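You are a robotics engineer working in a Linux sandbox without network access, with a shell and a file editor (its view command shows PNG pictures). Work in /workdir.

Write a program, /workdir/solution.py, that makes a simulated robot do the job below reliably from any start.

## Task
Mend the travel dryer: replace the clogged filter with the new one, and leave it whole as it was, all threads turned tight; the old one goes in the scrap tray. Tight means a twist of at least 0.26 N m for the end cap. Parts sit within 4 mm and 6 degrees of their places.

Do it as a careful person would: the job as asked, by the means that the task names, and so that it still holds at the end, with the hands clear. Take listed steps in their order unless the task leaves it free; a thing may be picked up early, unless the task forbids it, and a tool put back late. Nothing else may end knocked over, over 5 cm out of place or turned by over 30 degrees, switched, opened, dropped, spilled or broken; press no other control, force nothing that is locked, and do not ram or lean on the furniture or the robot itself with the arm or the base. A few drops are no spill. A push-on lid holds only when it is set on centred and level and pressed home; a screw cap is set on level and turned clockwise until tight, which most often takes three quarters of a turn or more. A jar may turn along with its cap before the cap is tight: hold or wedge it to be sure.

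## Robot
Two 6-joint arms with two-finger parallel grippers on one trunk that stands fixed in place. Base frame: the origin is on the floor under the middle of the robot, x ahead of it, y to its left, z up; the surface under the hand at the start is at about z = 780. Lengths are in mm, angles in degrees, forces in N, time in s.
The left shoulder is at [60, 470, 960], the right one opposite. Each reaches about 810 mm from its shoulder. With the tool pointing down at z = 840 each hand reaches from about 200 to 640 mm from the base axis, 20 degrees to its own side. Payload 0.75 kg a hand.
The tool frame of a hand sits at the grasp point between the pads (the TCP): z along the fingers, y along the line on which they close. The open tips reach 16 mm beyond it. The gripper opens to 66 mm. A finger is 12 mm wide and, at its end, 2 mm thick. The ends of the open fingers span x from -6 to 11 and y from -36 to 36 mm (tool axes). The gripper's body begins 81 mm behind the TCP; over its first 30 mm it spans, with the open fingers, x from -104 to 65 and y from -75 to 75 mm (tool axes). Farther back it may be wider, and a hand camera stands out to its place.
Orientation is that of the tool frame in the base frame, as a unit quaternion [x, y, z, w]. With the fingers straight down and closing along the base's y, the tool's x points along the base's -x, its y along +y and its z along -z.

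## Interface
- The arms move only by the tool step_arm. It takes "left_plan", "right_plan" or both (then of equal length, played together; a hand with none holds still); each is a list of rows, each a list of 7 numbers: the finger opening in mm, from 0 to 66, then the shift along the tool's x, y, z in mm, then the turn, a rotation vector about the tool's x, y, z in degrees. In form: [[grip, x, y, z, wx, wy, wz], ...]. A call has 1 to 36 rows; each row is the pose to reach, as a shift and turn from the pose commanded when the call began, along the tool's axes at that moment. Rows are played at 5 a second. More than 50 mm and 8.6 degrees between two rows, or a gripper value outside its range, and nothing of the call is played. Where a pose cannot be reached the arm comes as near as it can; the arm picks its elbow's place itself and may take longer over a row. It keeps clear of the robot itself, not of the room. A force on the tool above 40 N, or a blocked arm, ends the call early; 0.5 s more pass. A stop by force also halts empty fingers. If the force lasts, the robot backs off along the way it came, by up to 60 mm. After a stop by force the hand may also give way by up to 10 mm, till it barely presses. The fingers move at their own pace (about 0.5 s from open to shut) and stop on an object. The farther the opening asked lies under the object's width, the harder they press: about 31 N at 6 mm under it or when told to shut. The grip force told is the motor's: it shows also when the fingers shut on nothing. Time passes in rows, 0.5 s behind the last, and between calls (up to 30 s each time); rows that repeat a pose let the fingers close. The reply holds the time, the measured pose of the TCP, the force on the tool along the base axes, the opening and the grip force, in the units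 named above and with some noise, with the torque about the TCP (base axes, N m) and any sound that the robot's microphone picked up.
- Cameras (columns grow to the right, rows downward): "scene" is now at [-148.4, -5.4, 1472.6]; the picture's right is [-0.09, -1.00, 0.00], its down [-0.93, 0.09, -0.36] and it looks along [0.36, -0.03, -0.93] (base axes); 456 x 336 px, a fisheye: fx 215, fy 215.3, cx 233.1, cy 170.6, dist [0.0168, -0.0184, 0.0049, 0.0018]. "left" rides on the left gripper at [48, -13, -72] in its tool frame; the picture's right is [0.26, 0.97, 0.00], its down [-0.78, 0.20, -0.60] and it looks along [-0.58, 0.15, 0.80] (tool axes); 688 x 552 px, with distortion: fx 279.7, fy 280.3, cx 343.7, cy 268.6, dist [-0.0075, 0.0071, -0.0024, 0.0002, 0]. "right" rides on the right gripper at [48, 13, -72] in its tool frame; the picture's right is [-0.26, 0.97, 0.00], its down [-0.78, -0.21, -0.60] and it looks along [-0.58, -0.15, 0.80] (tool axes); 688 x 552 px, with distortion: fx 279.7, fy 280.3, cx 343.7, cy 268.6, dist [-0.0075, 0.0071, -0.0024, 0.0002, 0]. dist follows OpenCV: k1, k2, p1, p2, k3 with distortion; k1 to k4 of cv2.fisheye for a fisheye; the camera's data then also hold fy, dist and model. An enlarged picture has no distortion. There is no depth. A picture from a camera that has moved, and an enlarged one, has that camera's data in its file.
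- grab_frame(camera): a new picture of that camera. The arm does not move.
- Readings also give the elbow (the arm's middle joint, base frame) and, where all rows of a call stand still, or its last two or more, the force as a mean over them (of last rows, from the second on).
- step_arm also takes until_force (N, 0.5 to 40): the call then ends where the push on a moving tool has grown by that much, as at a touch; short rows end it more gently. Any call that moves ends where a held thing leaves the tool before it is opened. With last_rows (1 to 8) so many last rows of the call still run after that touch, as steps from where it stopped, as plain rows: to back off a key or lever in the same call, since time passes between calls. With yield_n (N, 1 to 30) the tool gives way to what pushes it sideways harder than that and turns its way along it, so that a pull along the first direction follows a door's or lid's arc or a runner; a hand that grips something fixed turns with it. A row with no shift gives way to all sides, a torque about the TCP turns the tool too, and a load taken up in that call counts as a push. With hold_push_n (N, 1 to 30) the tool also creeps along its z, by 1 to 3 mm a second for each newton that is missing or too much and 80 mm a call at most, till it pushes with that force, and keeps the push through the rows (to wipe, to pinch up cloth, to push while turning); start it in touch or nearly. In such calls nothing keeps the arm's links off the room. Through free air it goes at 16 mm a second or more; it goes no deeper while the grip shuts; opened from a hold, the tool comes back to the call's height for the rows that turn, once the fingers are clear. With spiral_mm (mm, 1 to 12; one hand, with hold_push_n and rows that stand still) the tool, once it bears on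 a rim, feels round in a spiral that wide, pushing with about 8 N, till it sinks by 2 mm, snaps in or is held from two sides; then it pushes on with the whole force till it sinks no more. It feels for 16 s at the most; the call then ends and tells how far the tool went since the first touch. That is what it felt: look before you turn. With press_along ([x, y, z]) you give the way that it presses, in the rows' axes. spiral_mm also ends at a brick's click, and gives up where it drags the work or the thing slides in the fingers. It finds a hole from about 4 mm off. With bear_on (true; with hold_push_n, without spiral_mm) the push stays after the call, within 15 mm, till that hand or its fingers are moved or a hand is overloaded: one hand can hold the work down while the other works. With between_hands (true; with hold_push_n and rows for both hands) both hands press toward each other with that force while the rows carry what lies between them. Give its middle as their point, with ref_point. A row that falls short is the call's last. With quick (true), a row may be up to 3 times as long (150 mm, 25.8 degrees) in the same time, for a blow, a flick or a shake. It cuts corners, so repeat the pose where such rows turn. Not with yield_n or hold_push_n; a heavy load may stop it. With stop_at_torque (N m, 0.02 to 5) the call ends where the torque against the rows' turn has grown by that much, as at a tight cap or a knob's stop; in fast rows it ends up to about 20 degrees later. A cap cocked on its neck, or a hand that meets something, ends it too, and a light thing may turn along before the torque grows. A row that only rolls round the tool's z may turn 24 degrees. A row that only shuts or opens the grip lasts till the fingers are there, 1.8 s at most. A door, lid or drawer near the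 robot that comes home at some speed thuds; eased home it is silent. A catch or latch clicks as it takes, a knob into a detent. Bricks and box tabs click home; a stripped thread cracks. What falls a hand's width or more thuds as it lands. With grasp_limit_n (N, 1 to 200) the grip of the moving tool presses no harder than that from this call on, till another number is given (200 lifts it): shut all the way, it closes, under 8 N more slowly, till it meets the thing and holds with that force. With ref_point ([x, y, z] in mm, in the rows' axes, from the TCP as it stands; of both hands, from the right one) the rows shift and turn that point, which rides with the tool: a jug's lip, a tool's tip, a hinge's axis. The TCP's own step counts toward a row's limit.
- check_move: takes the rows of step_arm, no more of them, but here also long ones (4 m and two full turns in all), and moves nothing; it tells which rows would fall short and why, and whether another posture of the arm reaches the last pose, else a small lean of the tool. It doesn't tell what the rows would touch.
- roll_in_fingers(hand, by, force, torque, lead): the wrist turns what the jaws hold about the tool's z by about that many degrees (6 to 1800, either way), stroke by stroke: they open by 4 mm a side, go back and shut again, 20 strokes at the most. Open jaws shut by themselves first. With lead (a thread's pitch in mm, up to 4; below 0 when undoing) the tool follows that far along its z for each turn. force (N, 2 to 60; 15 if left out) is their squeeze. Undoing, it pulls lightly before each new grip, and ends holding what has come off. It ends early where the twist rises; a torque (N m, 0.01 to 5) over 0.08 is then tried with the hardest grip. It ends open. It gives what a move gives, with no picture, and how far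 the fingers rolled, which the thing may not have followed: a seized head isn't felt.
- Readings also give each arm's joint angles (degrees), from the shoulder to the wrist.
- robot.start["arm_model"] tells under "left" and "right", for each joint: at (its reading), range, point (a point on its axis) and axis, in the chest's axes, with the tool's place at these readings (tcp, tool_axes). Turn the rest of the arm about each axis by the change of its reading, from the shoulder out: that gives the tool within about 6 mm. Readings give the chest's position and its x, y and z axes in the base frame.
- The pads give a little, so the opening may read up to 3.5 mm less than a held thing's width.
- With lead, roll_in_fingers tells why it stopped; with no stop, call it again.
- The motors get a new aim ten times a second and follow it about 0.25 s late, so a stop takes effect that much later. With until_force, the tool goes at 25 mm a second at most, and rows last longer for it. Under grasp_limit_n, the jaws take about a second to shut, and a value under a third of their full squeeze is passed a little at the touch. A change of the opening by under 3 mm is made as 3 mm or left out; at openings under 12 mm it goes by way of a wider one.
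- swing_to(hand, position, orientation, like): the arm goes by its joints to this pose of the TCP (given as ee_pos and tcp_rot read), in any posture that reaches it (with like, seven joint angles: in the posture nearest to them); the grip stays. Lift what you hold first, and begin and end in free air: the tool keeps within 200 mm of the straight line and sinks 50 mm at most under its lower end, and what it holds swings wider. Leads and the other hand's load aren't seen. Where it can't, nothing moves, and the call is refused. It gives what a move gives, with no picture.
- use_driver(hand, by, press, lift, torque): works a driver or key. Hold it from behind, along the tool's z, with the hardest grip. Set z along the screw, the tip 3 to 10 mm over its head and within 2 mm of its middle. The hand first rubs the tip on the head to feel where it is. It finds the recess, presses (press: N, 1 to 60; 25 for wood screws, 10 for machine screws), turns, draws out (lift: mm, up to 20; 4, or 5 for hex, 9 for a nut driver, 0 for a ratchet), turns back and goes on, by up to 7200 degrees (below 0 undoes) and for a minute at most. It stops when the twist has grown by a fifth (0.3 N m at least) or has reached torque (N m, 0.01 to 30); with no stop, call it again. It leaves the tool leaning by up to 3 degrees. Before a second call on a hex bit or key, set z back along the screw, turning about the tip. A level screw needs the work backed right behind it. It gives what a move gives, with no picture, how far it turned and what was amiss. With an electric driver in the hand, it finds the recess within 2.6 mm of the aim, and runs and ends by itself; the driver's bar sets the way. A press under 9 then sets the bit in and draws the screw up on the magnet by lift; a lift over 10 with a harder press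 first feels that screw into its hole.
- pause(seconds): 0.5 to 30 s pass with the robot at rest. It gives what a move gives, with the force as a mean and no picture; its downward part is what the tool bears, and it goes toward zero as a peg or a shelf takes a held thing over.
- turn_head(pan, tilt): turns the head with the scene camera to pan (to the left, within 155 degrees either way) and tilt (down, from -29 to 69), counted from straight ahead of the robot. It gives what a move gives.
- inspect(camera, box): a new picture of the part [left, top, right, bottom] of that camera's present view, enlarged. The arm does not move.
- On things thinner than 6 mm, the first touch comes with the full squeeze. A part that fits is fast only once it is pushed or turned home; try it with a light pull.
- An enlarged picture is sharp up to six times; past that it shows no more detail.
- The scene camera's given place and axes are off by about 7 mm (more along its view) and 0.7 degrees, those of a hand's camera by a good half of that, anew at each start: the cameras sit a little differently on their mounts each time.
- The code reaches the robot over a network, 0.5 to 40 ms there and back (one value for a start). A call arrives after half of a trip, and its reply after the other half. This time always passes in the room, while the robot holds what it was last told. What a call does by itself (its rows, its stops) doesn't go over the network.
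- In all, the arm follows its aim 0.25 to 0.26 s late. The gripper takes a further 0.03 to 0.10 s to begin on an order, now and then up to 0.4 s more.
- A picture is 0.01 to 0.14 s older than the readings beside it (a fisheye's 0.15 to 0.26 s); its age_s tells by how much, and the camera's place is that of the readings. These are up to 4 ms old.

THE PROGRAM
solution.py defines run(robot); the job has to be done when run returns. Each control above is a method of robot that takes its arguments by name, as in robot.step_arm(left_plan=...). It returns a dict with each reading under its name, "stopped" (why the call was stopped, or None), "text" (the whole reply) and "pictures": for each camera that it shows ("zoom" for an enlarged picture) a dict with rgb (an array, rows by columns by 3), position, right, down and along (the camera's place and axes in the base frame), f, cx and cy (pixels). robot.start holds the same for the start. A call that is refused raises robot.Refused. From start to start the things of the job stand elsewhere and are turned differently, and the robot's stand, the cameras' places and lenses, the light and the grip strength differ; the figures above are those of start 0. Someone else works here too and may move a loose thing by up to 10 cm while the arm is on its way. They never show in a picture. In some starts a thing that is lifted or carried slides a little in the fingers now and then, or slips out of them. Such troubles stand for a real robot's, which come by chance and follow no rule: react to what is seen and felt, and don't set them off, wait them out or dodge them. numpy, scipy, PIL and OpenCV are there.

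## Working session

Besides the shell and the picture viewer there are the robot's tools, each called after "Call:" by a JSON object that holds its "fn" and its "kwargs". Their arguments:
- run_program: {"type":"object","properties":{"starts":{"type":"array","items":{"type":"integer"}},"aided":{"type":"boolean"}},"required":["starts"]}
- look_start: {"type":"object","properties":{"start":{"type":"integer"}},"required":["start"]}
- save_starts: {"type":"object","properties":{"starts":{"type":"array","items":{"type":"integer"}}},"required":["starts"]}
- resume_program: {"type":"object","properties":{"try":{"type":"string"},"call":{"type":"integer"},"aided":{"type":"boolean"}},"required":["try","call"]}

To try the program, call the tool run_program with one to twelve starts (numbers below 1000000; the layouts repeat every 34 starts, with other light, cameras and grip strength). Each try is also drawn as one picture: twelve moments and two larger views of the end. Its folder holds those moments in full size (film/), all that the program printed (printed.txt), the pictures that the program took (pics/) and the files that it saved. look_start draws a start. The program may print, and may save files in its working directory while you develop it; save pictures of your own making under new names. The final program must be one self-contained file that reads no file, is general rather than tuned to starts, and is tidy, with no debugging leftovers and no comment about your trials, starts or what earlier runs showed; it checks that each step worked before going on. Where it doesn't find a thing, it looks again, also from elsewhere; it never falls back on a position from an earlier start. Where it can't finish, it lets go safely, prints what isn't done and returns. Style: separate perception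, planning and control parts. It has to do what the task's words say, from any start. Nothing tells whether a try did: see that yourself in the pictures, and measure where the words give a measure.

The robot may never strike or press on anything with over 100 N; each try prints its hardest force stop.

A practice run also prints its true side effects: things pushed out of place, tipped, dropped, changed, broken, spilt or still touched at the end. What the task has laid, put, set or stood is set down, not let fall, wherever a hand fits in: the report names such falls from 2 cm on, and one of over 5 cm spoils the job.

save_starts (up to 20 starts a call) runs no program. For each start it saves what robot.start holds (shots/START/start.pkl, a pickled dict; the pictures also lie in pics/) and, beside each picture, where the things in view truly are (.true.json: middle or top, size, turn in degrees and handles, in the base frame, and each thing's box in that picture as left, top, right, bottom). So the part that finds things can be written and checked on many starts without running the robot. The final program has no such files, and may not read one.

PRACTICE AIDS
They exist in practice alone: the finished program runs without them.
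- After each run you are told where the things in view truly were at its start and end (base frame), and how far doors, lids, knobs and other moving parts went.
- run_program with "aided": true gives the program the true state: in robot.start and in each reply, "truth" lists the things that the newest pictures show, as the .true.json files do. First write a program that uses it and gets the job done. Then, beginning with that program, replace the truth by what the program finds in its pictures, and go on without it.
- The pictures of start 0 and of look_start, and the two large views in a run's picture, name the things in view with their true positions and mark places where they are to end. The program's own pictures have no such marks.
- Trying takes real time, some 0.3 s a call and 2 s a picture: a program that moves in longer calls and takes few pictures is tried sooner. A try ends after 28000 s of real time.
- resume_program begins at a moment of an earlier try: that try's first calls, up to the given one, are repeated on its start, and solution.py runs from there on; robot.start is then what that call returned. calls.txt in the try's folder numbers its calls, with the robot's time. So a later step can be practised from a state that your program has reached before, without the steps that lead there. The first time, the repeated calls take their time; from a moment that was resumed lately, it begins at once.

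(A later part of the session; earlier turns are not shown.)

```bash
cd /workdir; cat dev/p_head.py dev/p_plan.py
```

```text
"""Replace the travel dryer's clogged filter.

The end cap is unscrewed and the mesh cover lifted off, and both are stood on the table. The clogged filter goes in the
scrap tray. Then the new filter, the cover and the cap go on, and the cap is turned tight.

Perception fits the outlines of the round parts to the pictures. Planning chooses the hand, its stance and the places
for parts. Control moves the soft arms. The job ties them together and takes up again after a step has gone wrong.
Lengths are in mm, angles in degrees and forces in N; places are in the base frame unless it is said otherwise.
"""

from dataclasses import dataclass
from itertools import product

import cv2
import numpy as np
from scipy.spatial.transform import Rotation


# ======================================================================================================================
# Geometry
# ======================================================================================================================

UP = np.array([0.0, 0.0, 1.0])


def unit(v):
    return np.asarray(v, float) / np.linalg.norm(v)


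def turn(vector):
    """Rotation matrix of a rotation vector in degrees."""
    return Rotation.from_rotvec(np.asarray(vector, float), degrees=True).as_matrix()


def turn_vector(matrix):
    return Rotation.from_matrix(matrix).as_rotvec(degrees=True)


def swing(a, b):
    """Rotation vector (degrees) of the shortest turn from direction a to direction b."""
    normal = np.cross(a, b)
    sine = np.linalg.norm(normal)
    return normal * np.degrees(np.arctan2(sine, np.dot(a, b))) / max(sine, 1e-12)


def angle_between(a, b):
    return float(np.linalg.norm(swing(a, b)))


def circle(radius, count):
    """Points on a level circle round the origin."""
    angles = np.linspace(0, 2 * np.pi, count, endpoint=False)
    return radius * np.column_stack([np.cos(angles), np.sin(angles), 0 * angles])


def level_grid(reach, step):
    """A square grid of level offsets round the origin."""
    span = np.arange(-reach, reach + step / 2, step)
    return np.stack(np.meshgrid(span, span, [0.0], indexing="ij"), -1)[:, :, 0]


def level_distance(a, b):
    return float(np.linalg.norm((np.asarray(a) - b)[:2]))


def frame_about(axis):
    """Rotation matrix whose third column is the axis."""
    x = unit(np.cross(np.eye(3)[np.argmin(np.abs(axis))], axis))
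    return np.column_stack([x, np.cross(axis, x), axis])


# ======================================================================================================================
# Planning
# ======================================================================================================================

SHOULDERS = {"left": np.array([60.0, 470.0, 960.0]), "right": np.array([60.0, -470.0, 960.0])}
HAND_LENGTH = 200.0                     # from the wrist to the TCP
ARM_LENGTH = 606.0                      # from the shoulder to the wrist, stretched
ARM_SPAN = (250.0, 596.0)               # usable distances from the shoulder to the wrist
LEAST_BEND = 20.0                       # of the wrist, which is singular when straight
BASE_FRONT = 255.0                      # near the table, the robot's base is in the way up to this x
PINCH = np.array([0.0, 0.0, 9.0])       # tool point that goes on a gripped part's axis
TRAVEL_HEIGHT = TABLE + 235
HAND_BOXES = np.array([[[-14, -50, -25], [15, 50, 16]], [[-24, -65, -66], [21, 65, -25]],
                       [[-25, -77, -111], [25, 77, -66]], [[-110, -30, -135], [0, 30, -65]],
                       [[25, -28, -95], [65, 28, -58]], [[-35, -35, -235], [35, 35, -111]]], float)


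def bearing(side, point):
    offset = np.asarray(point)[:2] - SHOULDERS[side][:2]
    return np.degrees(np.arctan2(offset[1], offset[0]))


def nearest_first(point):
    return sorted(SHOULDERS, key=lambda side: np.linalg.norm(point - SHOULDERS[side]))


@dataclass(frozen=True)
class Stance:
    """How a hand stands over a place: leaning outward, and swivelled from the line through its shoulder."""
    side: str
    lean: float
    swivel: float = 0.0

    @property
    def upright(self):
        """The vertical in the tool frame."""
        return turn([0, self.lean, 0]) @ -UP

    def axes(self, point):
        heading = bearing(self.side, point) + self.swivel
        return turn(UP * heading) @ turn([0, -self.lean, 0]) @ np.diag([-1.0, 1.0, -1.0])

    def pose(self, point):
        """The tool pose that pinches at this point."""
        axes = self.axes(point)
        return point - axes @ PINCH, axes

    def vantage(self, point):
        """A pose above this point, from which the camera sees it aslant; on the dryer, with the body under it."""
        tcp, axes = self.pose(point + 60 * UP)
        back = 48 if point[2] > BODY_TOP - 20 else max(30 - 1.5 * self.lean, 0)
        return tcp + back * unit(axes[:, 0] * [1, 1, 0]), axes


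def lean_for(axis):
    """The lean at which an axis, given in the tool frame, stands upright."""
    return float(np.degrees(np.arctan2(-axis[0], -axis[2])))


def wrist_offset(side, tcp, axes):
    return tcp - HAND_LENGTH * axes[:, 2] - SHOULDERS[side]


def in_reach(side, tcp, axes, spare=0.0):
    wrist = wrist_offset(side, tcp, axes)
    span = np.linalg.norm(wrist)
    if not ARM_SPAN[0] <= span <= ARM_SPAN[1] - spare:
        return False
    forearm = turn(unit(np.cross(UP, wrist)) * np.degrees(np.arccos(span / ARM_LENGTH))) @ wrist
    return angle_between(forearm, axes[:, 2]) > LEAST_BEND


def leaned_into_reach(side, tcp, axes):
    """The tool's axes, leaned outward as far as the arm needs to stretch to this point."""
    across = turn(UP * bearing(side, tcp)) @ [0, -1.0, 0]
    options = (turn(across * lean) @ axes for lean in range(0, 42, 3))
    return next((leaned for leaned in options if np.linalg.norm(wrist_offset(side, tcp, leaned)) < ARM_SPAN[1] - 6),
                axes)


def lookout(side, point):
    """A pose high over the table from which the hand's camera has this point clear of the fingers."""
    for lean in range(0, 46, 5):
        axes = Stance(side, lean).axes(point)
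        sight = axes @ [-25, 0, 230]
        tcp = point + sight * (TRAVEL_HEIGHT - point[2]) / sight[2]
        if in_reach(side, tcp, axes, 6):
            break
    return tcp, axes


def dryer_obstacle(dryer, handle):
    """Balls (x, y, z, radius) that enclose the dryer and the stand's post."""
    foot = np.append(dryer[:2], 0.0)
    return np.array([[*(foot + UP * z), 30] for z in np.arange(TABLE + 20, BODY_TOP + 20, 15)]
                    + [[*(foot + UP * HANDLE_HEIGHT + handle * out), 18] for out in range(30, 145, 10)]
                    + [[*(foot + UP * z + handle * 105), 15] for z in np.arange(TABLE + 15, HANDLE_HEIGHT, 15)])


def leaflet_obstacle(foot):
    """Balls that cover the leaflet's face, which leans back from its foot."""
    if foot is None:
        return np.zeros((0, 4))
    along = unit(foot[0] - foot[1])
    bases = np.linspace(foot[0] + 20 * along, foot[1] - 20 * along, 24)
    rises = np.linspace(0 * UP, np.cross(along, UP) * LEAFLET_DEPTH + UP * LEAFLET_HEIGHT, 16)
    return np.array([[*(base + rise), 6] for base in bases for rise in rises])


def finger_obstacle(tcp, axes):
    """Balls just outside the tips of the open fingers."""
    return np.array([[*(tcp + axes @ [0, aside, 12]), 3] for aside in (-42, 42)])


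def clearance(tcp, axes, balls):
    """Least gap between the balls and the hand on its way straight down to this pose."""
    balls = balls[np.linalg.norm(balls[:, :2] - tcp[:2], axis=1) < 220]
    local = (balls[:, None, :3] - tcp - np.outer(range(0, 120, 20), UP)) @ axes
    outside = np.maximum(HAND_BOXES[:, 0] - local[:, :, None], local[:, :, None] - HAND_BOXES[:, 1])
    return (np.linalg.norm(np.maximum(outside, 0), axis=-1).min(axis=(1, 2)) - balls[:, 3]).min(initial=100.0)


def rated_stance(side, lean, point, balls):
    """The merit of the best stance with this lean at a point on the dryer or the table, and that stance; or None."""
    if point[2] > BODY_TOP - 20:
        stance = Stance(side, lean)
        return (0.0, stance) if in_reach(side, *stance.pose(point + 40 * UP), 10) else None
    options = []
    for swivel in range(-120, 121, 15):
        stance = Stance(side, lean, swivel)
        pose = stance.pose(point)
        gap = clearance(*pose, balls) if in_reach(side, *pose, 4) else 0.0
        if gap > 12:
            cramped = max(BASE_FRONT + 15 + lean - point[0], 0) * lean / 10
            options.append((min(gap - 40, 0) - 0.1 * abs(swivel) - cramped, stance))
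    return max(options, key=lambda option: option[0], default=None)


def plan_carry(source, target, balls):
    """The stance in which to take a part at one point so that it can be set upright at another, or None."""
    options = []
    for side in SHOULDERS:
        for lean in range(0, 41, 5):
            take, put = (rated_stance(side, lean, point, balls) for point in (source, target))
            if take and put:
                options.append((take[0] + put[0] - 0.4 * abs(lean - 20), take[1]))
    return max(options, key=lambda option: option[0], default=(0, None))[1]


def plan_take_off(point, axis):
    """Stances that take a part off the dryer, best first, each with the lean that then has the part upright.

    A part that hangs askew is gripped across its slant.
    """
    options = []
    for side, lean, swivel in product(SHOULDERS, range(0, 41, 10), range(-120, 121, 10)):
        stance = Stance(side, lean, swivel)
        held = axis @ stance.axes(point)
        if abs(held[1]) < 0.15 and -5 < lean_for(held) < 45 and in_reach(side, *stance.pose(point + 40 * UP), 10):
            cost = abs(lean - 21) + 0.3 * abs(swivel) + 100 * abs(held[1]) + nearest_first(point).index(side)
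            options.append((cost, stance, lean_for(held)))
    return [option[1:] for option in sorted(options, key=lambda option: option[0])]


def plan_strokes(point, tilts):
    """Stances for turning the cap at this point, best first, with how far the hand can swivel to either side."""
    for lean, sweep in ((0, 155), (12, 60), (16, 60), (20, 55), (25, 50), (30, 45), (35, 40), (40, 30)):
        for side in nearest_first(point):
            poses = [Stance(side, lean, swivel).pose(point + 8 * UP) for swivel in (-sweep, sweep)]
            if all(in_reach(side, tcp, tilts[side].T @ axes, 10) for tcp, axes in poses):
                yield Stance(side, lean), sweep


def plan_parking(side, lean, part, spots, balls):
    """The best of these spots (merit, place) for this hand to stand the part on, or None."""
    best = (-np.inf, None)
    for merit, spot in sorted(spots, key=lambda item: -item[0]):
        if merit <= best[0]:
            break
        rating = spot[0] > BASE_FRONT + 25 and rated_stance(side, lean, spot + part.pinch * UP, balls)
        if rating and merit + 2 * rating[0] > best[0]:
            best = merit + 2 * rating[0], spot
    return best[1]


def parking_spots(top, dryer, taken):
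    """Bare places on the table, with their merit: best are roomy ones near the dryer and near the robot."""
    room, xy = free_room(top)[::8, ::8].ravel(), top.xy[::8, ::8].reshape(-1, 2)
    for place in taken:
        room = np.minimum(room, np.linalg.norm(xy - place[:2], axis=1) - 45)
    merit = np.minimum(room, 70) - 0.1 * np.abs(np.linalg.norm(xy - dryer[:2], axis=1) - 220) - 0.15 * xy[:, 0]
    return [(merit[i], np.append(xy[i], TABLE)) for i in np.flatnonzero(room > 42)]
```

```bash
cd /workdir; cat dev/p_shapes.py dev/p_scene.py; cat dev/x_dev.py dev/sum.py dev/ed.py dev/pm.py; cat solution.py | tail -40
```

```text
# ======================================================================================================================
# Perception: the dryer and its parts
# ======================================================================================================================

# The dryer's shapes count z from the top of its body, the loose parts' from their undersides.
BODY = Shape(rims=[(28.4, -0.5, RED_INSIDE), (28.9, -4.1, RED_INSIDE), (29.1, -6.5, RED_OUTSIDE),
                   (22.3, -92.3, RED_INSIDE)],
             walls=[(28.8, -50, 28.8, -8, RED_INSIDE), (28.1, -65, 29.0, -53, RED_INSIDE),
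                    (26.0, -80, 28.3, -65, RED_INSIDE)],
             solids=[(0, 28.3, -50, 28.3, -0.6), (0, 27.8, -65, 28.4, -50), (0, 25.7, -80, 27.8, -65),
                     (0, 22.2, -92.3, 25.7, -80)])
SPIGOT = Shape(rims=[(12.3, 0, RED_OUTSIDE)], walls=[(12.6, 1, 12.6, 20, RED_OUTSIDE)], solids=[(0, 12.1, 0, 12.1, 21)])
THREAD = Shape(rims=[(8.95, 31.5, ANY), (10.4, 29.4, ANY)],
               solids=[(0, 9.9, 21, 9.9, 29.4), (0, 9.9, 29.4, 8.85, 31.5)])
FILTER_SHAPE = Shape(rims=[(22.85, 21.3, ANY), (13.1, 21.3, ANY), (22.95, 0, ANY), (13.05, 0, ANY)],
                     walls=[(23.05, 1, 23.05, 21, ANY)], solids=[(13.2, 22.75, 0, 22.75, 21.3)])
COVER_SHAPE = Shape(rims=[(25.55, 24.1, ANY), (12.0, 24.1, ANY), (12.0, 22.1, ANY), (26.4, 0, ANY)],
                    walls=[(26.45, 1, 26.45, 21, ANY)],
                    solids=[(12.1, 25.45, 22.1, 25.45, 24.1), (24, 26.2, 0, 26.2, 22.1)])
CAP_SHAPE = Shape(rims=[(27.4, 13.9, ANY), (28.6, 1.3, DARK_INSIDE)], walls=[(28.65, 1.5, 28.65, 12, DARK_INSIDE)],
                  solids=[(0, 28.4, 1.3, 28.4, 12), (0, 28.4, 12, 27.3, 13.9)])

TABLE = 780.0
BODY_TOP = TABLE + 140
THREAD_TOP, THREAD_LENGTH, PITCH = 31.5, 6.0, 2.0
HANDLE_HEIGHT = TABLE + 105
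TRAY_FLOOR, TRAY_DEPTH = TABLE + 4, 22.0
TRAY_SIZE = np.array([130.0, 110.0])
LEAFLET_WIDTH, LEAFLET_HEIGHT, LEAFLET_DEPTH = 420.0, 265.0, 160.0
TRAY_HUES, DRYER_HUES = (-0.1, 0.115), (0.115, 0.3)
STRAY = 150.0                           # how far round its last place a missing part is looked for first


@dataclass(frozen=True)
class Part:
    name: str
    shape: Shape
    width: float        # between the pads
    height: float
    pinch: float        # height at which it is gripped
    seat: float         # of its underside over the body's top, when fitted
    tone: tuple         # least and greatest brightness of its top, the table's being 1
    squeeze: float


CAP = Part("end cap", CAP_SHAPE, 55.7, 14.0, 10.0, 24.0, (0.0, 0.55), 25)
COVER = Part("mesh cover", COVER_SHAPE, 52.2, 24.1, 16.0, 0.0, (0.4, 1.5), 15)
OLD_FILTER = Part("clogged filter", FILTER_SHAPE, 44.5, 21.3, 15.0, 0.0, (0.0, 0.62), 15)
NEW_FILTER = Part("new filter", FILTER_SHAPE, 44.5, 21.3, 15.0, 0.0, (0.62, 2.0), 15)


def dryer_shape(fitted):
    """The dryer with these parts on it, innermost first."""
    shape = BODY + SPIGOT + THREAD
    for part in fitted:
        shape += part.shape.raised(part.seat)
    return shape


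def locate_dryer(view, guess, fitted, leeway):
    """Fit the dryer with these parts on it. As they have play on the spigot, they only hide in the last fit."""
    whole = locate(view, Placed(dryer_shape(fitted), guess.origin, guess.axis), leeway)
    if whole.quality == 0 or not fitted:
        return whole
    core = dryer_shape([part for part in fitted if part is CAP])
    start = Placed(Shape(core.rims, core.walls, whole.shape.solids), whole.origin, whole.axis)
    return best_fit([refine(view, start, guess, leeway, (6, 5, 4, 3, 2, 2)), whole])


def locate_leaning(view, guess, leeway):
    """Fit a tall shape whose tilt is hardly known. Its near end fits at any tilt, so swing it about that end."""
    fit = locate(view, guess, leeway)
    for step in (0.13, 0.065, 0.035):
        axes = [unit(fit.axis + aside) for aside in circle(step, 7)]
        fit = best_fit([fit] + [refine(view, Placed(fit.shape, fit.at(15) - 15 * axis, axis), guess, leeway, COARSE)
                                for axis in axes])
    return fit


def locate_whole_dryer(view, guess, leeway):
    """Fit the dryer, whatever is on it and however the view is tilted."""
    options = [[NEW_FILTER, COVER, CAP][:count] for count in range(4)]
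    fits = [locate_leaning(view, Placed(dryer_shape(fitted), guess.origin, guess.axis), leeway) for fitted in options]
    rough = best_fit(fits)
    if rough.quality < 0.4:
        body = Shape(BODY.rims, BODY.walls, dryer_shape([COVER, CAP]).solids)
        return best_fit([rough, locate_leaning(view, Placed(body, guess.origin, guess.axis), leeway)])
    return locate_dryer(view, rough, options[fits.index(rough)], (6, 6, 4))


def locate_askew(view, guess, radius):
    """Fit a part that may lean by up to 45 degrees, with the least lean that suits the picture."""
    fits = []
    for leans in ([0 * UP], circle(0.32, 7), circle(0.72, 12)):
        fits += [locate(view, Placed(guess.shape, guess.origin, UP + aside), (radius, 15, 12)) for aside in leans]
        if best_fit(fits).quality > 0.6:
            break
    return best_fit(fits)


def identify(view, guess, leeway):
    """Fit a loose part, or another part where that one's shape suits the thing better."""
    fit = locate(view, guess, leeway)
    rivals = [shape for shape in (FILTER_SHAPE, COVER_SHAPE, CAP_SHAPE) if shape is not guess.shape]
    return best_fit([fit] + [locate(view, Placed(shape, fit.origin, UP), (8, *leeway[1:])) for shape in rivals])


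def locate_on_dryer(view, dryer, part):
    """Fit a part where it belongs on the dryer; the cap may stand anywhere on its thread."""
    rise, leeway = (THREAD_LENGTH / 2, (4, 6, 7)) if part is CAP else (0, (3, 3, 3))
    return locate(view, Placed(part.shape, dryer.at(part.seat + rise), dryer.axis), leeway)


def dryer_rise(before, after, middle):
    """How far the dryer's orange body has risen between two views from the same place."""
    across = unit(np.cross(UP, middle - before.position))
    points = middle + level_grid(80, 1) @ [across, UP, 0 * UP]

    def paint(view, rise):
        red, green, _ = np.moveaxis(sample(view.smooth, view.project(points + rise * UP)), -1, 0)
        return np.clip(10 * (red - green) / (red + green + 20) - 1, 0, 1)

    return min(range(-4, 25), key=lambda rise: np.abs(paint(after, rise) - paint(before, 0)).sum())


# ======================================================================================================================
# Perception: the table from above
# ======================================================================================================================

class TopView:
    """Pictures resampled onto level planes, in colours relative to the table top's."""

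    STEP = 2.0

    def __init__(self, views, low, high):
        self.views = views
        self.xy = np.stack(np.meshgrid(*(np.arange(a, b, self.STEP) for a, b in zip(low, high)), indexing="ij"), -1)
        self.white = np.ones(3)
        colours = self.colours(TABLE).reshape(-1, 3)
        colours = colours[(colours.min(axis=1) > 0.7 * colours.max(axis=1))]
        self.white = np.median(colours[colours[:, 1] >= np.percentile(colours[:, 1], 50)], axis=0)

    def colours(self, z):
        points = np.dstack([self.xy, np.full(self.xy.shape[:2], z)])
        total, weight = 0.0, 1e-6
        for view in self.views:
            pixels = view.project(points)
            share = np.clip(np.minimum(pixels, view.size - 1 - pixels).min(axis=-1, keepdims=True), 0, 20)
            total, weight = total + share * sample(view.smooth, pixels), weight + share
        return (total / weight / self.white).astype(np.float32)

    def painted(self, z, hues):
        """Where the colour is a strong red within these hues (0 is red, 1 yellow)."""
        red, green, blue = np.moveaxis(self.colours(z), -1, 0)
        hue = (green - blue) / np.maximum(red - blue, 0.02)
        return (red - green > 0.16 * (red + green + 0.08)) & (hue > hues[0]) & (hue < hues[1])

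    def disc(self, radius):
        span = np.arange(-int(radius / self.STEP), int(radius / self.STEP) + 1) * self.STEP
        return (np.hypot(span[:, None], span) <= radius).astype(np.uint8)

    def mean_within(self, image, radius):
        disc = self.disc(radius)
        return cv2.filter2D(image.astype(np.float32), -1, disc / disc.sum(), borderType=cv2.BORDER_CONSTANT)

    def value(self, image, xy):
        return sample(image.astype(np.float32), ((np.asarray(xy) - self.xy[0, 0]) / self.STEP)[..., ::-1])

    def peaks(self, score, count):
        cells = np.argwhere(score == cv2.dilate(score, self.disc(12)))
        return [self.xy[tuple(cell)] for cell in cells[np.argsort(-score[tuple(cells.T)])[:count]]]

    def best_view(self, point):
        return min(self.views, key=lambda view: np.abs(view.project(point) / view.size - 0.5).max())


def find_dryer(top, fitted):
    """The dryer's body as a placed shape, or None."""
    layers = [top.mean_within(top.painted(BODY_TOP - depth, DRYER_HUES), 18) for depth in (55, 80, 100)]
    fits = []
    for xy in top.peaks(cv2.GaussianBlur(np.prod(layers, axis=0), (0, 0), 2), 3):
        guess = Placed(dryer_shape(fitted), [*xy, BODY_TOP], UP)
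        fits.append(onto_level(top.best_view(guess.origin), guess, 25))
    best = best_fit(fits)
    return best if best.quality > 0.3 else None


def onto_level(view, guess, radius):
    """Fit a far, upright thing, and take its distance from the known height at which it stands."""
    fit = locate(view, guess, (radius + 12, 25, 1), count=3)
    sight = fit.origin - view.position
    fit.origin = view.position + sight * (guess.origin[2] - view.position[2]) / sight[2]
    return fit


def find_handle(top, dryer):
    """Level direction in which the dryer's handle stands out."""
    directions = circle(1, 120)
    along = dryer.origin + directions[:, None] * np.arange(50, 140, 4)[:, None]
    orange = top.value(top.mean_within(top.painted(HANDLE_HEIGHT, DRYER_HUES), 14), along[..., :2])
    return directions[orange.mean(axis=1).argmax()]


def find_tray(top):
    """Middle of the red tray's floor, or None."""
    red = top.painted(TRAY_FLOOR + TRAY_DEPTH - 6, TRAY_HUES).astype(np.uint8)
    red = cv2.morphologyEx(red, cv2.MORPH_OPEN, top.disc(4))
    _, labels, stats, _ = cv2.connectedComponentsWithStats(cv2.morphologyEx(red, cv2.MORPH_CLOSE, top.disc(12)))
    for label in 1 + np.argsort(-stats[1:, cv2.CC_STAT_AREA])[:3]:
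        middle, size, _ = cv2.minAreaRect(top.xy[labels == label].astype(np.float32))
        if np.all(np.abs(np.sort(size)[::-1] - TRAY_SIZE) < 28):
            return np.array([*middle, TRAY_FLOOR])
    return None


def find_leaflet(top, dryer):
    """The two ends of the foot of the leaflet that stands behind the dryer, left one first; None if none is near."""
    colours = top.colours(TABLE)
    grey = colours.mean(axis=2) + 0.01
    warmth = (colours[..., 0] - colours[..., 2]) / grey
    paper = ((grey > 0.45) & (warmth > 0.06) & (warmth < 0.3)).astype(np.float32)
    offsets = level_grid(250, top.STEP)
    best = (0.25, None)
    for angle in range(-36, 37, 2):
        behind, along, _ = np.moveaxis(offsets @ turn(UP * angle), -1, 0)
        sheet = (behind > 0) & (behind < 30) & (np.abs(along) < LEAFLET_WIDTH / 2)
        beside = ~sheet & (np.abs(behind) < 30) & (np.abs(along) < LEAFLET_WIDTH / 2 + 30)
        score = cv2.filter2D(paper, -1, (1.0 * sheet - beside) / sheet.sum(), borderType=cv2.BORDER_REPLICATE)
        score *= top.xy[..., 0] > dryer[0] + 40
        if score.max() > best[0]:
            middle = np.append(top.xy.reshape(-1, 2)[score.argmax()], TABLE)
            best = score.max(), middle + np.outer([1, -1], turn(UP * angle)[:, 1] * LEAFLET_WIDTH / 2)
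    return best[1]


def ring_score(top, part):
    """How well the edges round each place follow the circles of the part's top."""
    shade = np.log(top.colours(TABLE + part.height + 4) + 0.15)
    gx, gy = (cv2.Sobel(shade, cv2.CV_32F, *order) / 8 for order in ((0, 1), (1, 0)))
    strength = (gx * gx + gy * gy).sum(axis=2) + 0.03 ** 2
    fields = (gx * gx - gy * gy).sum(axis=2) / strength, 2 * (gx * gy).sum(axis=2) / strength
    x, y, _ = np.moveaxis(level_grid(34, top.STEP), -1, 0)
    radii = [radius for radius, z, _ in part.shape.rims if z > part.height - 1]
    rings = sum(np.exp(-0.5 * ((np.hypot(x, y) - radius) / 1.3) ** 2) for radius in radii)
    angle = 2 * np.arctan2(y, x)
    waves = np.cos(angle), np.sin(angle)
    return sum(cv2.filter2D(field, -1, rings * wave / rings.sum()) for field, wave in zip(fields, waves))


def find_parts(top, part, near=None):
    """Things that look like the part, standing upright on or just over the table; the nearest and most alike first."""
    tone = top.colours(TABLE + part.height + 4).mean(axis=2)
    score = ring_score(top, part)
    places = top.peaks(score, 8)
    if near is not None:
        within = np.linalg.norm(top.xy - near[:2], axis=-1) < STRAY
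        places = top.peaks(score * within, 4) + [xy for xy in places if level_distance(xy, near[:2]) > STRAY]
    fits = [onto_level(top.best_view([*xy, TABLE]), Placed(part.shape, [*xy, TABLE + 4], UP), 6) for xy in places
            if part.tone[0] <= np.median(top.value(tone, xy + circle(18, 16)[:, :2])) <= part.tone[1]]
    return sorted((fit for fit in fits if fit.quality > 0.3),
                  key=lambda fit: (near is not None and level_distance(fit.origin, near) > STRAY, -fit.quality))


def follow_tray(view, guess):
    """Middle of the tray's floor from a near view that shows only a part of it, or None."""
    offsets = level_grid(135, 3)
    points = guess + offsets + TRAY_DEPTH * UP
    seen = view.shows(points.reshape(-1, 3)).reshape(points.shape[:2])
    red, green, _ = np.moveaxis(sample(view.smooth, view.project(points)), -1, 0)
    painted = seen & (red - green > 0.16 * (red + green) + 10)
    if not painted.any():
        return None
    table = seen & ~painted & (green > 0.6 * np.median(red[painted]))
    squares = [np.abs(offsets @ turn(UP * angle)).max(axis=-1) < TRAY_SIZE.mean() / 2 for angle in range(0, 90, 3)]
    score = np.max([cv2.filter2D(1.0 * painted - table, -1, 1.0 * square, borderType=cv2.BORDER_CONSTANT)
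                    for square in squares], axis=0) / squares[0].sum()
    score = cv2.GaussianBlur(score, (0, 0), 2) - 0.0008 * np.linalg.norm(offsets, axis=-1)
    offset = offsets.reshape(-1, 3)[score.argmax()]
    return guess + offset if np.linalg.norm(offset) < 45 and score.max() > 0.2 else None


def free_room(top):
    """For each place, the distance to the nearest spot that isn't seen to be bare table."""
    colours = cv2.GaussianBlur(top.colours(TABLE), (0, 0), 0.8)
    grey = colours.mean(axis=2)
    shade = np.log(colours + 0.05)
    edge = np.hypot(cv2.Sobel(shade, cv2.CV_32F, 1, 0), cv2.Sobel(shade, cv2.CV_32F, 0, 1)).max(axis=2) / 8
    bare = (grey > 0.5) & (np.ptp(colours, axis=2) < 0.12 * grey) & (edge < 0.06)
    return cv2.distanceTransform(np.pad(bare, 1).astype(np.uint8), cv2.DIST_L2, 5)[1:-1, 1:-1] * top.STEP


# ---- dev hooks
import pickle, functools, os, traceback, inspect as _inspect
np.set_printoptions(precision=1, suppress=True, linewidth=220)
_LOG = []; _T = {}; _N = [0]; _OUT = open('dev.txt', 'w'); _DEPTH = [0]; _JOB = [None]
def _p(*a): print('%3d' % _N[0] + ' ' * _DEPTH[0], *a, file=_OUT, flush=True)
_call = Rig.call
def _c(self, name, **kw):
    r = _call(self, name, **kw); _N[0] += 1
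    for t in r.get('truth', []) or []:
        if 'centre' in t: _T[t['name']] = t
    extra = [l for l in r.get('text', '').split('\n') if l.strip() and not l.startswith(('left_', 'right_', 'chest', 'head', 'time_s', 'left joints', 'right joints'))] if name == 'step_arm' else []
    if extra: _p('!', *extra)
    if name in ('inspect', 'grab_frame'):
        for pic in r['pictures'].values(): _LOG.append(dict(n=_N[0], cam=kw['camera'], pic=pic, read={k: v for k, v in self.readings.items() if k not in ('pictures', 'text', 'truth')}, truth=dict(_T), fits=[]))
    return r
Rig.call = _c
def _dump(f): return dict(rims=f.shape.rims, walls=f.shape.walls, solids=f.shape.solids, origin=f.origin.copy(), axis=f.axis.copy(), q=f.quality)
def _logged(fn):
    def w(view, guess, *a, **k):
        _IN[0] += 1
        try: f = fn(view, guess, *a, **k)
        finally: _IN[0] -= 1
        who = _inspect.stack()[1].function
        if view.blockers and who != 'onto_level' and not _IN[0]:
            who = {'locate_dryer': 'see_dryer', 'locate_on_dryer': 'see_on', 'locate_whole_dryer': 'sizeup_dryer'}.get(fn.__name__, who); g = f
            _LOG[-1]['view'] = (view.position, view.axes)
            _LOG[-1]['fits'].append(dict(who=who, guess=_dump(guess), fit=_dump(g), args=[[p.name for p in x] if isinstance(x, list) else getattr(x, 'name', x) for x in a], blockers=[_dump(b) if isinstance(b, Placed) else (b.tcp, b.axes, b.opening) for b in view.blockers]))
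            arm = _JOB[0].arms[_LOG[-1]['cam']]; t = g.relative_to(*arm.pose)
            _p('#%d' % (len(_LOG) - 1), who, 'q%.2f' % g.quality, g.origin, 'd', g.origin - guess.origin, 'tilt', swing(UP, g.axis)[:2], 'tool', t.origin, swing(-UP, t.axis)[:2])
        return f
    return w
_IN = [0]; _BEST = []
locate, locate_dryer, locate_on_dryer, identify, locate_askew, locate_whole_dryer = map(_logged, (locate, locate_dryer, locate_on_dryer, identify, locate_askew, locate_whole_dryer))
def _state(arm):
    r = arm.rig.readings; s = arm.side
    return '%s t%.0f' % (s[0], r['time_s']), arm.pose[0], 'F', r[s + '_wrist_force'], 'M', r[s + '_moment'], 'w', r[s + '_grip_width'], r[s + '_grip_force'], 'sw%.0f' % arm.swivel
def _wrap(cls, name, before=None, after=None):
    fn = getattr(cls, name, None)
    if fn is None: return
    @functools.wraps(fn)
    def w(self, *a, **k):
        if before: before(self, name, a)
        _DEPTH[0] += 1
        try: r = fn(self, *a, **k)
        except Trouble as e:
            if not hasattr(e, 'shown'): e.shown = 1; _p('RAISED', name, repr(e), _truth())
            raise
        finally: _DEPTH[0] -= 1
        if after: after(self, name, a, r)
        return r
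    setattr(cls, name, w)
def _short(x): return x.name if isinstance(x, Part) else x.side if isinstance(x, Arm) else x.origin if isinstance(x, Placed) else x
def _truth():
    return ' '.join('%s%s/%s/%s' % (k, [int(v) for v in _T[n]['centre']], int(_T[n]['yaw']), _T[n].get('tilt')) for k, n in (('cap', 'end cap'), ('cov', 'mesh cover'), ('old', 'clogged filter'), ('new', 'new filter'), ('dry', 'cordless travel dryer')) if n in _T).replace(', ', ',')
for _n in [n for n, f in vars(Job).items() if callable(f) and not n.startswith(('_', 'place_of', 'use', 'overviews', 'look_for', 'draw_off', 'next_step', 'grip_anew', 'reach_round', 'take_', 'carry_stance', 'size_up', 'get_clear', 'do', 'work', 'undone', 'put_down', 'turn_cap', 'top_from'))]:
    _wrap(Job, _n, lambda s, n, a: _p('>', n, *[_short(x) for x in a if not callable(x)]), lambda s, n, a, r: _p('<', n, _short(r) if r is not None else '', _truth() if n in ('lift', 'set_down', 'bring', 'fit', 'screw_on', 'survey', 'search') else '') if r is not None or n in ('lift', 'set_down', 'fit', 'screw_on', 'survey', 'search') else None)
_wrap(Arm, 'creep', None, lambda s, n, a, r: _p('creep', r, 'err', s.pose[0] - a[0], '%.1f' % np.linalg.norm(turn_vector(a[1] @ s.pose[1].T)), *_state(s)))
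for _n in ('spin', 'touch_down', 'grip'): _wrap(Arm, _n, None, lambda s, n, a, r: _p(n, *[round(float(x), 1) for x in a if np.isscalar(x)], *_state(s), _truth()[:28] if n == 'grip' else ''))
_wrap(Job, 'turn_cap', None, lambda s, n, a, r: _p('screwed %.0f' % s.screwed, 'slant %.1f' % angle_between(a[0].pose[1] @ a[2], UP)))
_wrap(Bench, 'held_over_dryer', None, lambda s, n, a, r: _p('over', np.array(r), _truth()[:28]))
_dr = dryer_rise
def dryer_rise(a, b, m):
    r = _dr(a, b, m); _LOG[-1]['rise'] = m; _p('#%d' % (len(_LOG) - 1), 'rise', r, _truth()); return r
_ft = follow_tray
def follow_tray(view, guess):
    r = _ft(view, guess); _LOG[-1]['tray'] = (view.position, view.axes, guess, [_dump(b) if isinstance(b, Placed) else (b.tcp, b.axes, b.opening) for b in view.blockers], r); _p('#%d' % (len(_LOG) - 1), 'follow_tray', guess, r); return r
_wrap(Arm, 'calibrate', None, lambda s, n, a, r: _p('calib %.2f' % r, s.camera.position))
_wrap(Arm, 'learn_tilt', None, lambda s, n, a, r: _p('tilt', s.tilt))
_init = Job.__init__
def _i(self, robot): _JOB[0] = self; _init(self, robot)
Job.__init__ = _i
_run = run
def run(robot):
    try: _run(robot)
    except Exception: _p(traceback.format_exc()); print(traceback.format_exc()[-300:])
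    finally: pickle.dump(_LOG, open('log.pkl', 'wb'))
"""sum.py RUNGLOB: one summary per run"""
import sys,glob,re
for d in sorted(sum((glob.glob(f'/workdir/runs/{a}') for a in sys.argv[1:]),[]),key=lambda d:(d.split('_start')[0],int(d.split('_start')[1].split('_')[0]))):
    L=open(d+'/dev.txt').read().split('\n');qs={}
    for l in L:
        m=re.search(r'#\d+ (\w+) q([\d.]+)',l)
        if m: qs.setdefault(m[1].replace('see_','').replace('_dryer',''),[]).append(float(m[2]))
    st=[re.sub(r".*side='(.).*lean=(\d+).*\), (\d+).*",r'\1\2/\3',l) for l in L if '< strokes' in l]
    over=[re.search(r'over \[(.*?)\]',L[i-1]+L[i-2])  for i,l in enumerate(L) if '< bring' in l]
    tw=[re.search(r"M \[(.*?)\]",L[i-2])[1].split(',')[2].strip() for i,l in enumerate(L) if "< tighten True" in l]
    F=max((sum(float(x)**2 for x in m[1].split(','))**.5,l[:3]) for l in L for m in [re.search(r'F \[(.*?)\]',l)] if m)
    print(d.split('/')[-1],' '.join(st),'on:',*['('+','.join(o[1].split())+')' for o in over if o],'Mz',*tw,'F%.0f@%s'%F,'q:',' '.join('%s%.2f'%(k[:4],min(v)) for k,v in qs.items()),'off?',''.join(l.split()[-1][0] for l in L if '< comes_off' in l),'tt',sum('> tighten' in l for l in L))
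    for l in L:
        if 'RAISED' in l or 'Traceback' in l or ('!' in l[:12] and not re.search('as much as was asked|torque',l)): print('     ',re.sub(r'\s+',' ',l).replace('; the commanded pose is now the measured one','')[:int(230 if 'RAISED' in l else 130)])
def edit(path, *pairs):
    path='/workdir/dev/'+path;s=open(path).read()
    for a,b in pairs:
        assert s.count(a)==1,(path,a,s.count(a))
        s=s.replace(a,b)
    open(path,'w').write(s)
def between(path,a,b,new):
    path='/workdir/dev/'+path;s=open(path).read();i=s.index(a);j=s.index(b,i) if b else len(s)
    open(path,'w').write(s[:i]+new+s[j:])
"""pm.py RUN cols W names...: montage of a run's saved pictures"""
import sys,glob
from PIL import Image, ImageDraw
d,cols,W=sys.argv[1],int(sys.argv[2]),int(sys.argv[3]);n=sys.argv[4:];H=int(W*.8)
m=Image.new('RGB',(W*cols,H*((len(n)+cols-1)//cols)))
for i,k in enumerate(n):
    if ':' in k: d,k=k.split(':')
    a=Image.open(glob.glob(f'/workdir/runs/{d}/pics/{int(k):03d}_*.png')[0]).convert('RGB').resize((W,H)).point(lambda v:int(255*(v/255)**0.65)); ImageDraw.Draw(a).text((4,4),k,fill=(255,255,0)); m.paste(a,(i%cols*W,i//cols*H))
m.save('/tmp/v.png')
import numpy as np
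from PIL import Image
def run(robot):
    def show(tag, r):
        p = robot.grab_frame(camera='left'); Image.fromarray(p['pictures']['left']['rgb']).save(tag + '.png')
        t = robot.grab_frame(camera='scene')['truth']
        print(tag, r['left_ee_pos'], r['left_wrist_force'], [(t['centre'], t['yaw'], t.get('tilt')) for t in t if 'cordless' in t['name'] or 'cap' in t['name']])
    show('a', robot.start)
    show('b', robot.step_arm(left_plan=[[66, x, 0, 0, 0, 0, 0] for x in (8, 16, 24, 30, 30)]))
    show('c', robot.step_arm(left_plan=[[66, 0, 0, z, 0, 0, 0] for z in (-25, -50, -50)]))
```

```bash
cd /workdir; ls runs/045_start1056 runs/045_start1056/film; ls runs/045_start1056/pics | head -100 | tr '\n' ' '; cat runs/045_start1056/printed.txt; ls runs | tail -30
```

```text
runs/045_start1056:
calls.txt
film
film.png
pics
printed.txt
solution.py

runs/045_start1056/film:
00_0s.png
01_18s.png
02_46s.png
03_70s.png
04_101s.png
05_132s.png
06_175s.png
07_217s.png
08_277s.png
09_352s.png
10_438s.png
11_525s.png
000_left.json 000_left.png 000_right.json 000_right.png 000_scene.json 000_scene.png 010_scene.json 010_scene.png 011_zoom.json 011_zoom.png 012_zoom.json 012_zoom.png 013_zoom.json 013_zoom.png 014_left.json 014_left.png 015_right.json 015_right.png 019_zoom.json 019_zoom.png 024_zoom.json 024_zoom.png 031_zoom.json 031_zoom.png 042_zoom.json 042_zoom.png 051_zoom.json 051_zoom.png 066_zoom.json 066_zoom.png 073_zoom.json 073_zoom.png 077_zoom.json 077_zoom.png 084_zoom.json 084_zoom.png 087_zoom.json 087_zoom.png 092_zoom.json 092_zoom.png 100_zoom.json 100_zoom.png 104_zoom.json 104_zoom.png 111_zoom.json 111_zoom.png 133_zoom.json 133_zoom.png 137_zoom.json 137_zoom.png 145_zoom.json 145_zoom.png 152_zoom.json 152_zoom.png 156_zoom.json 156_zoom.png 165_zoom.json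 165_zoom.png 189_zoom.json 189_zoom.png 192_zoom.json 192_zoom.png 193_right.json 193_right.png 201_zoom.json 201_zoom.png 207_zoom.json 207_zoom.png 211_zoom.json 211_zoom.png 218_zoom.json 218_zoom.png 227_zoom.json 227_zoom.png 231_zoom.json 231_zoom.png 238_zoom.json 238_zoom.png 252_zoom.json 252_zoom.png 255_zoom.json 255_zoom.png 259_zoom.json 259_zoom.png 263_zoom.json 263_zoom.png 270_zoom.json 270_zoom.png 281_zoom.json 281_zoom.png 285_zoom.json 285_zoom.png 292_zoom.json 292_zoom.png 307_zoom.json 307_zoom.png 310_zoom.json 310_zoom.png 313_zoom.json 313_zoom.png The dryer is mended.
042_start1051
042_start1052
042_start1053
043_start1022
044_start206
044_start207
044_start210
044_start228
044_start231
044_start232
045_start1056
045_start1057
045_start1059
045_start1060
045_start1062
045_start1063
045_start1065
045_start1066
045_start1067
045_start1068
045_start1074
045_start1075
046_start1068
047_start1068
048_start1068
049_start1067
050_start1068
051_start1067
052_start1068
053_start1067
```

```bash
cd /workdir; cut -c1-170 runs/045_start1056/calls.txt | sed -n 130,260p
```

```text
130 206.8 s inspect
131 216.4 s step_arm
132 217.3 s step_arm
133 218.3 s step_arm
134 219.2 s step_arm
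135 220.2 s step_arm
136 221.1 s step_arm
137 222.0 s step_arm
138 222.1 s inspect
139 223.6 s step_arm
140 224.6 s step_arm
141 225.5 s step_arm
142 226.4 s step_arm
143 227.4 s step_arm
144 228.3 s step_arm
145 229.3 s step_arm
146 231.6 s step_arm
147 232.5 s step_arm
148 233.5 s step_arm
149 234.4 s step_arm
150 235.3 s step_arm
151 236.3 s step_arm
152 237.2 s step_arm
153 238.1 s step_arm
154 239.1 s step_arm
155 240.0 s step_arm
156 240.9 s step_arm
157 241.9 s step_arm
158 242.8 s step_arm
159 243.9 s step_arm
160 244.0 s inspect
161 247.0 s step_arm
162 248.9 s step_arm
163 248.9 s inspect
164 249.2 s grab_frame
165 250.9 s step_arm
166 253.2 s step_arm
167 254.5 s step_arm
168 255.6 s step_arm
169 256.8 s step_arm
170 257.9 s step_arm
171 257.9 s inspect
172 260.5 s step_arm
173 262.7 s step_arm
174 263.6 s step_arm
175 266.4 s step_arm
176 267.3 s step_arm
177 267.3 s inspect
178 277.0 s step_arm
179 278.7 s step_arm
180 278.7 s inspect
181 280.1 s step_arm
182 281.0 s step_arm
183 282.0 s step_arm
184 282.9 s step_arm
185 283.8 s step_arm
186 284.8 s step_arm
187 284.8 s inspect
188 286.0 s step_arm
189 286.9 s step_arm
190 287.9 s step_arm
191 288.8 s step_arm
192 289.8 s step_arm
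193 291.9 s step_arm
194 293.0 s step_arm
195 293.1 s inspect
196 295.4 s step_arm
197 297.4 s step_arm
198 298.3 s step_arm
199 298.3 s inspect
200 299.9 s step_arm
201 300.9 s step_arm
202 301.8 s step_arm
203 302.8 s step_arm
204 303.7 s step_arm
205 304.6 s step_arm
206 304.7 s inspect
207 306.2 s step_arm
208 307.1 s step_arm
209 308.1 s step_arm
210 309.0 s step_arm
211 309.9 s step_arm
212 310.9 s step_arm
213 311.8 s step_arm
214 312.7 s step_arm
215 313.7 s step_arm
216 314.6 s step_arm
217 316.0 s step_arm
218 317.2 s step_arm
219 317.2 s inspect
220 318.9 s step_arm
221 320.1 s step_arm
222 320.1 s inspect
223 322.0 s step_arm
224 323.1 s step_arm
225 324.0 s step_arm
226 324.1 s inspect
227 334.2 s step_arm
228 336.1 s step_arm
229 336.1 s inspect
230 337.5 s step_arm
231 338.4 s step_arm
232 339.4 s step_arm
233 340.3 s step_arm
234 341.2 s step_arm
235 342.2 s step_arm
236 342.2 s inspect
237 343.4 s step_arm
238 344.4 s step_arm
239 345.3 s step_arm
240 346.2 s step_arm
241 347.2 s step_arm
242 348.1 s step_arm
243 350.0 s step_arm
244 351.2 s step_arm
245 352.1 s step_arm
246 352.1 s inspect
247 354.6 s step_arm
248 356.8 s step_arm
249 357.7 s step_arm
250 357.7 s inspect
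251 359.4 s step_arm
252 360.3 s step_arm
253 361.3 s step_arm
254 362.2 s step_arm
255 363.1 s step_arm
256 364.1 s step_arm
257 364.1 s inspect
258 365.7 s step_arm
259 366.7 s step_arm
260 367.6 s step_arm
```

```bash
cd /workdir; python3 dev/pm.py 045_start1056 3 520 10 189 192 193 201 207; cp /tmp/v.png /tmp/v1.png
```

```text
(no output)
```

View /tmp/v1.png

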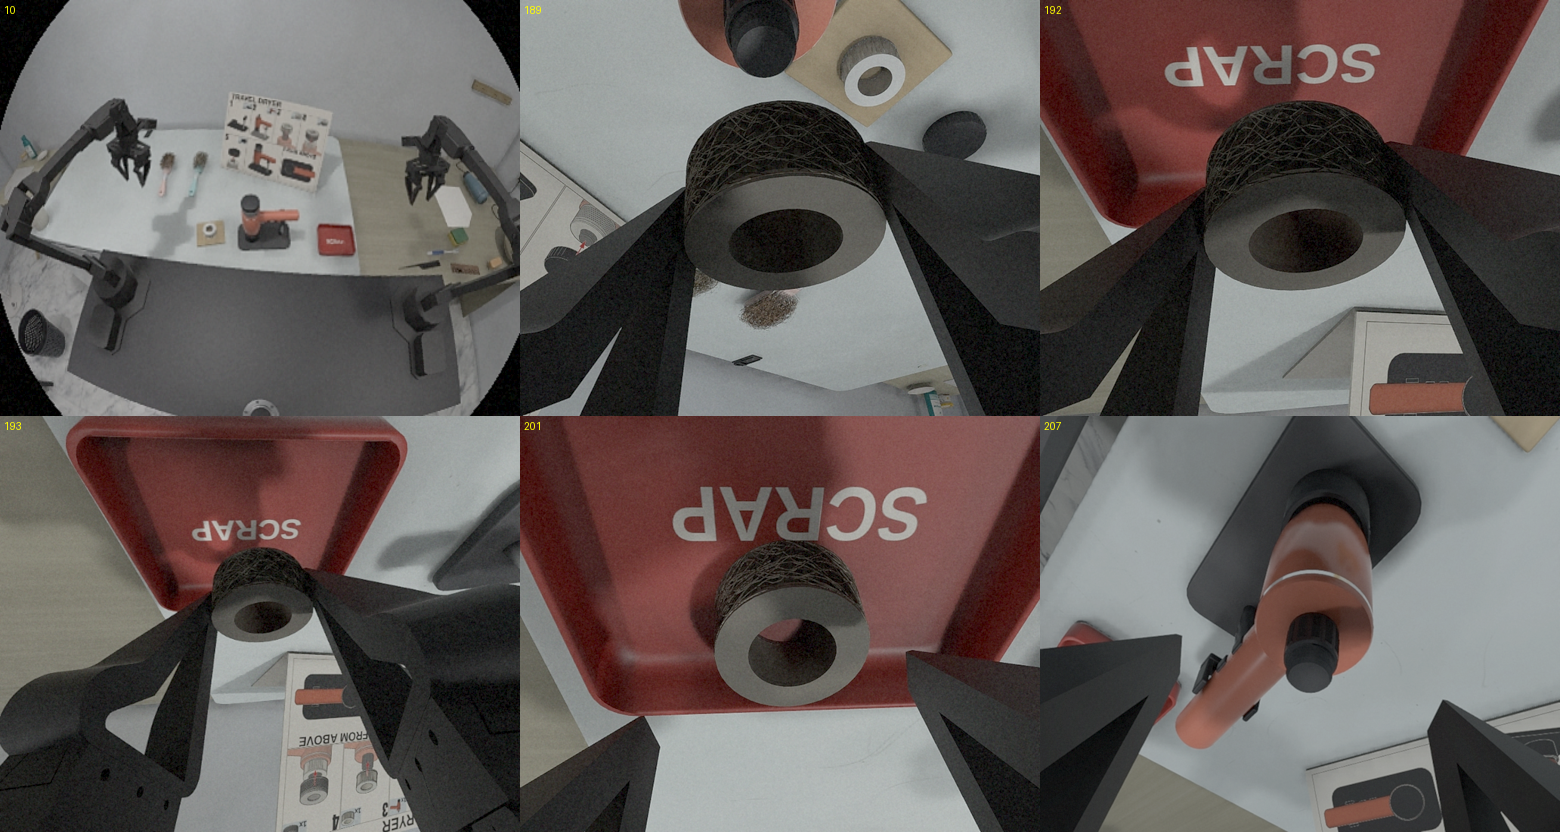

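View /workdir/runs/045_start1056/film.png

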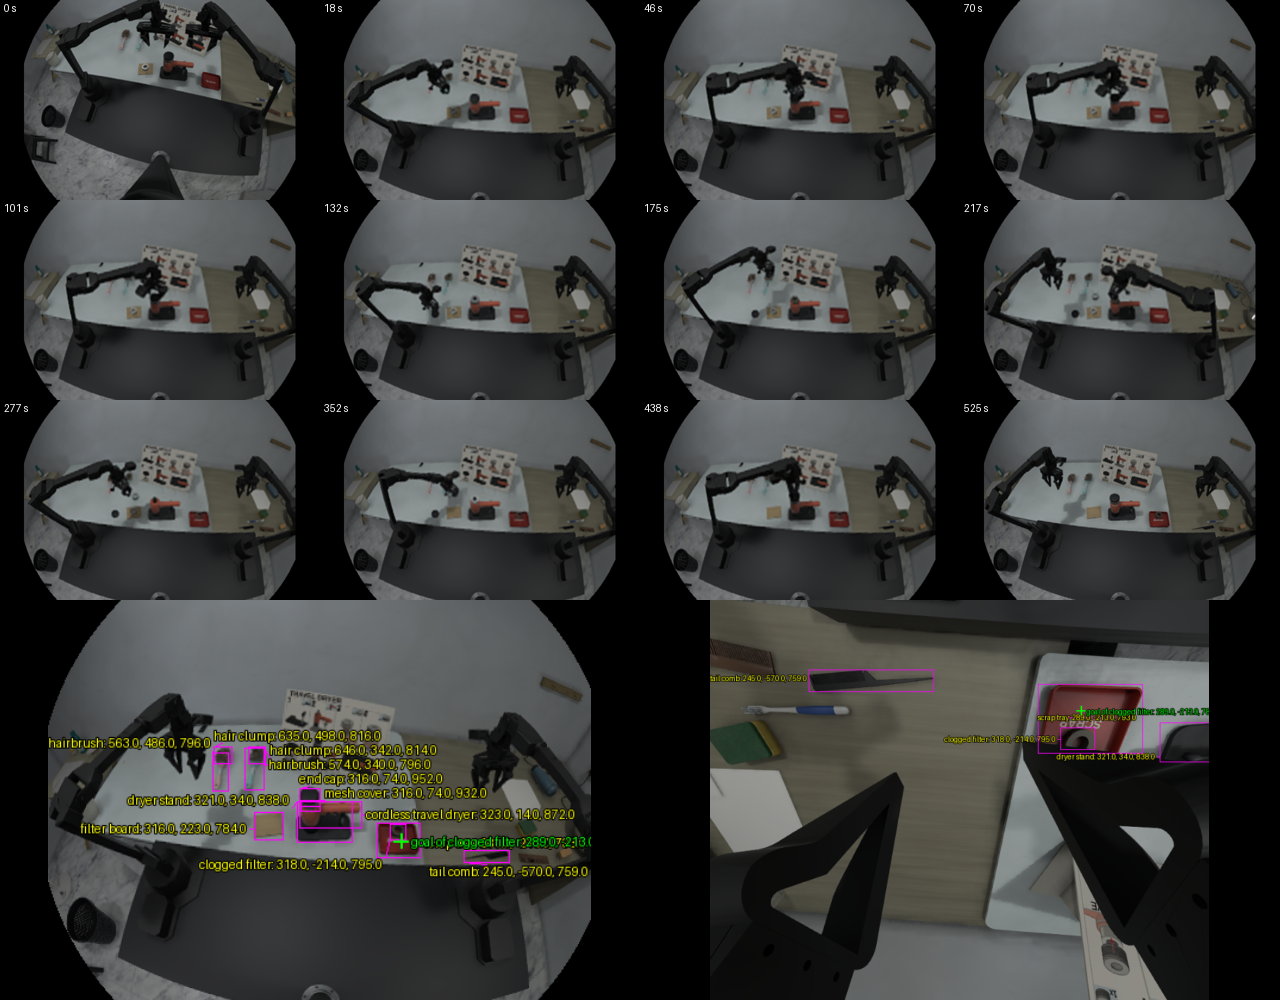

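```bash
cd /workdir; cat > solution.py <<'EOF'
import numpy as np
from scipy.spatial.transform import Rotation
def run(robot):
    r = robot.pause(seconds=0.5)
    t = robot.grab_frame(camera='right')['truth']
    R = Rotation.from_quat(r['right_tcp_rot']).as_matrix()
    print(r['right_ee_pos'], np.round(R[:, 2], 2), np.round(R[:, 1], 2), r['right_wrist_force'], r['right_grip_width'], [(t['name'], t['centre'], t['yaw'], t.get('tilt')) for t in t if 'centre' in t and ('tray' in t['name'] or 'clogged' in t['name'])])
EOF
```

```text
(no output)
```

Call:
{"fn": "resume_program", "kwargs": {"try": "045_start1056", "call": 164, "aided": true}}

```text
start 1056: the program ran to its end; ended at 250 s after 2 calls; force stops 0; side effects: td old is still touched; picture: runs/054_start1056/film.png
truly, at the start (base frame, mm): dryer stand middle [321.0, 34.0, 838.0], turned -83.0 degrees; cordless travel dryer middle [323.0, 14.0, 872.0], turned -83.0 degrees; new filter middle [316.0, 223.0, 799.0], turned -76.0 degrees; mesh cover middle [316.0, 74.0, 932.0], turned -83.0 degrees; end cap middle [316.0, 74.0, 952.0], turned -83.0 degrees; scrap tray top [319.0, -218.0, 784.0], turned -89.0 degrees; filter board middle [316.0, 223.0, 784.0], turned -76.0 degrees; scrap tray middle [319.0, -218.0, 793.0], turned -89.0 degrees; dryer leaflet middle [669.0, 24.0, 913.0], turned -105.0 degrees
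truly, at the end (base frame, mm): dryer stand middle [321.0, 34.0, 838.0], turned -83.0 degrees; cordless travel dryer middle [323.0, 13.0, 872.0], turned -83.0 degrees; new filter middle [316.0, 223.0, 799.0], turned -76.0 degrees; mesh cover middle [449.0, 239.0, 792.0], turned -56.0 degrees; end cap middle [288.0, 353.0, 788.0], turned -51.0 degrees; clogged filter middle [318.0, -215.0, 839.0], turned -132.0 degrees; scrap tray top [319.0, -218.0, 784.0], turned -89.0 degrees; scrap tray middle [319.0, -218.0, 793.0], turned -89.0 degrees; filter board middle [316.0, 223.0, 784.0], turned -76.0 degrees; tail comb middle [245.0, -570.0, 759.0], turned -82.0 degrees; hairbrush middle [563.0, 486.0, 796.0], turned 9.0 degrees; hairbrush middle [574.0, 340.0, 796.0], turned 1.0 degrees; dryer leaflet middle [669.0, 24.0, 913.0], turned -105.0 degrees; hair clump middle [635.0, 498.0, 816.0]; sideboard top drawer middle [392.0, 453.0, 640.0], slid to 0.0 (shut 0.0, open 400.0); hair clump middle [646.0, 342.0, 814.0]
truly, parts that move: sideboard top drawer slides from 0 (shut) to 400 (open) mm: 0 at the start, 0 to 0 on the way, 0 at the end
[306.6, -206.3, 850.4] [ 0.37  0.15 -0.92] [-0.28  0.96  0.04] [0.5, 0.0, 1.5] 44.8 [('clogged filter', [318.0, -215.0, 839.0], -132.0, 2), ('scrap tray', [319.0, -218.0, 793.0], -89.0, 0)]
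```

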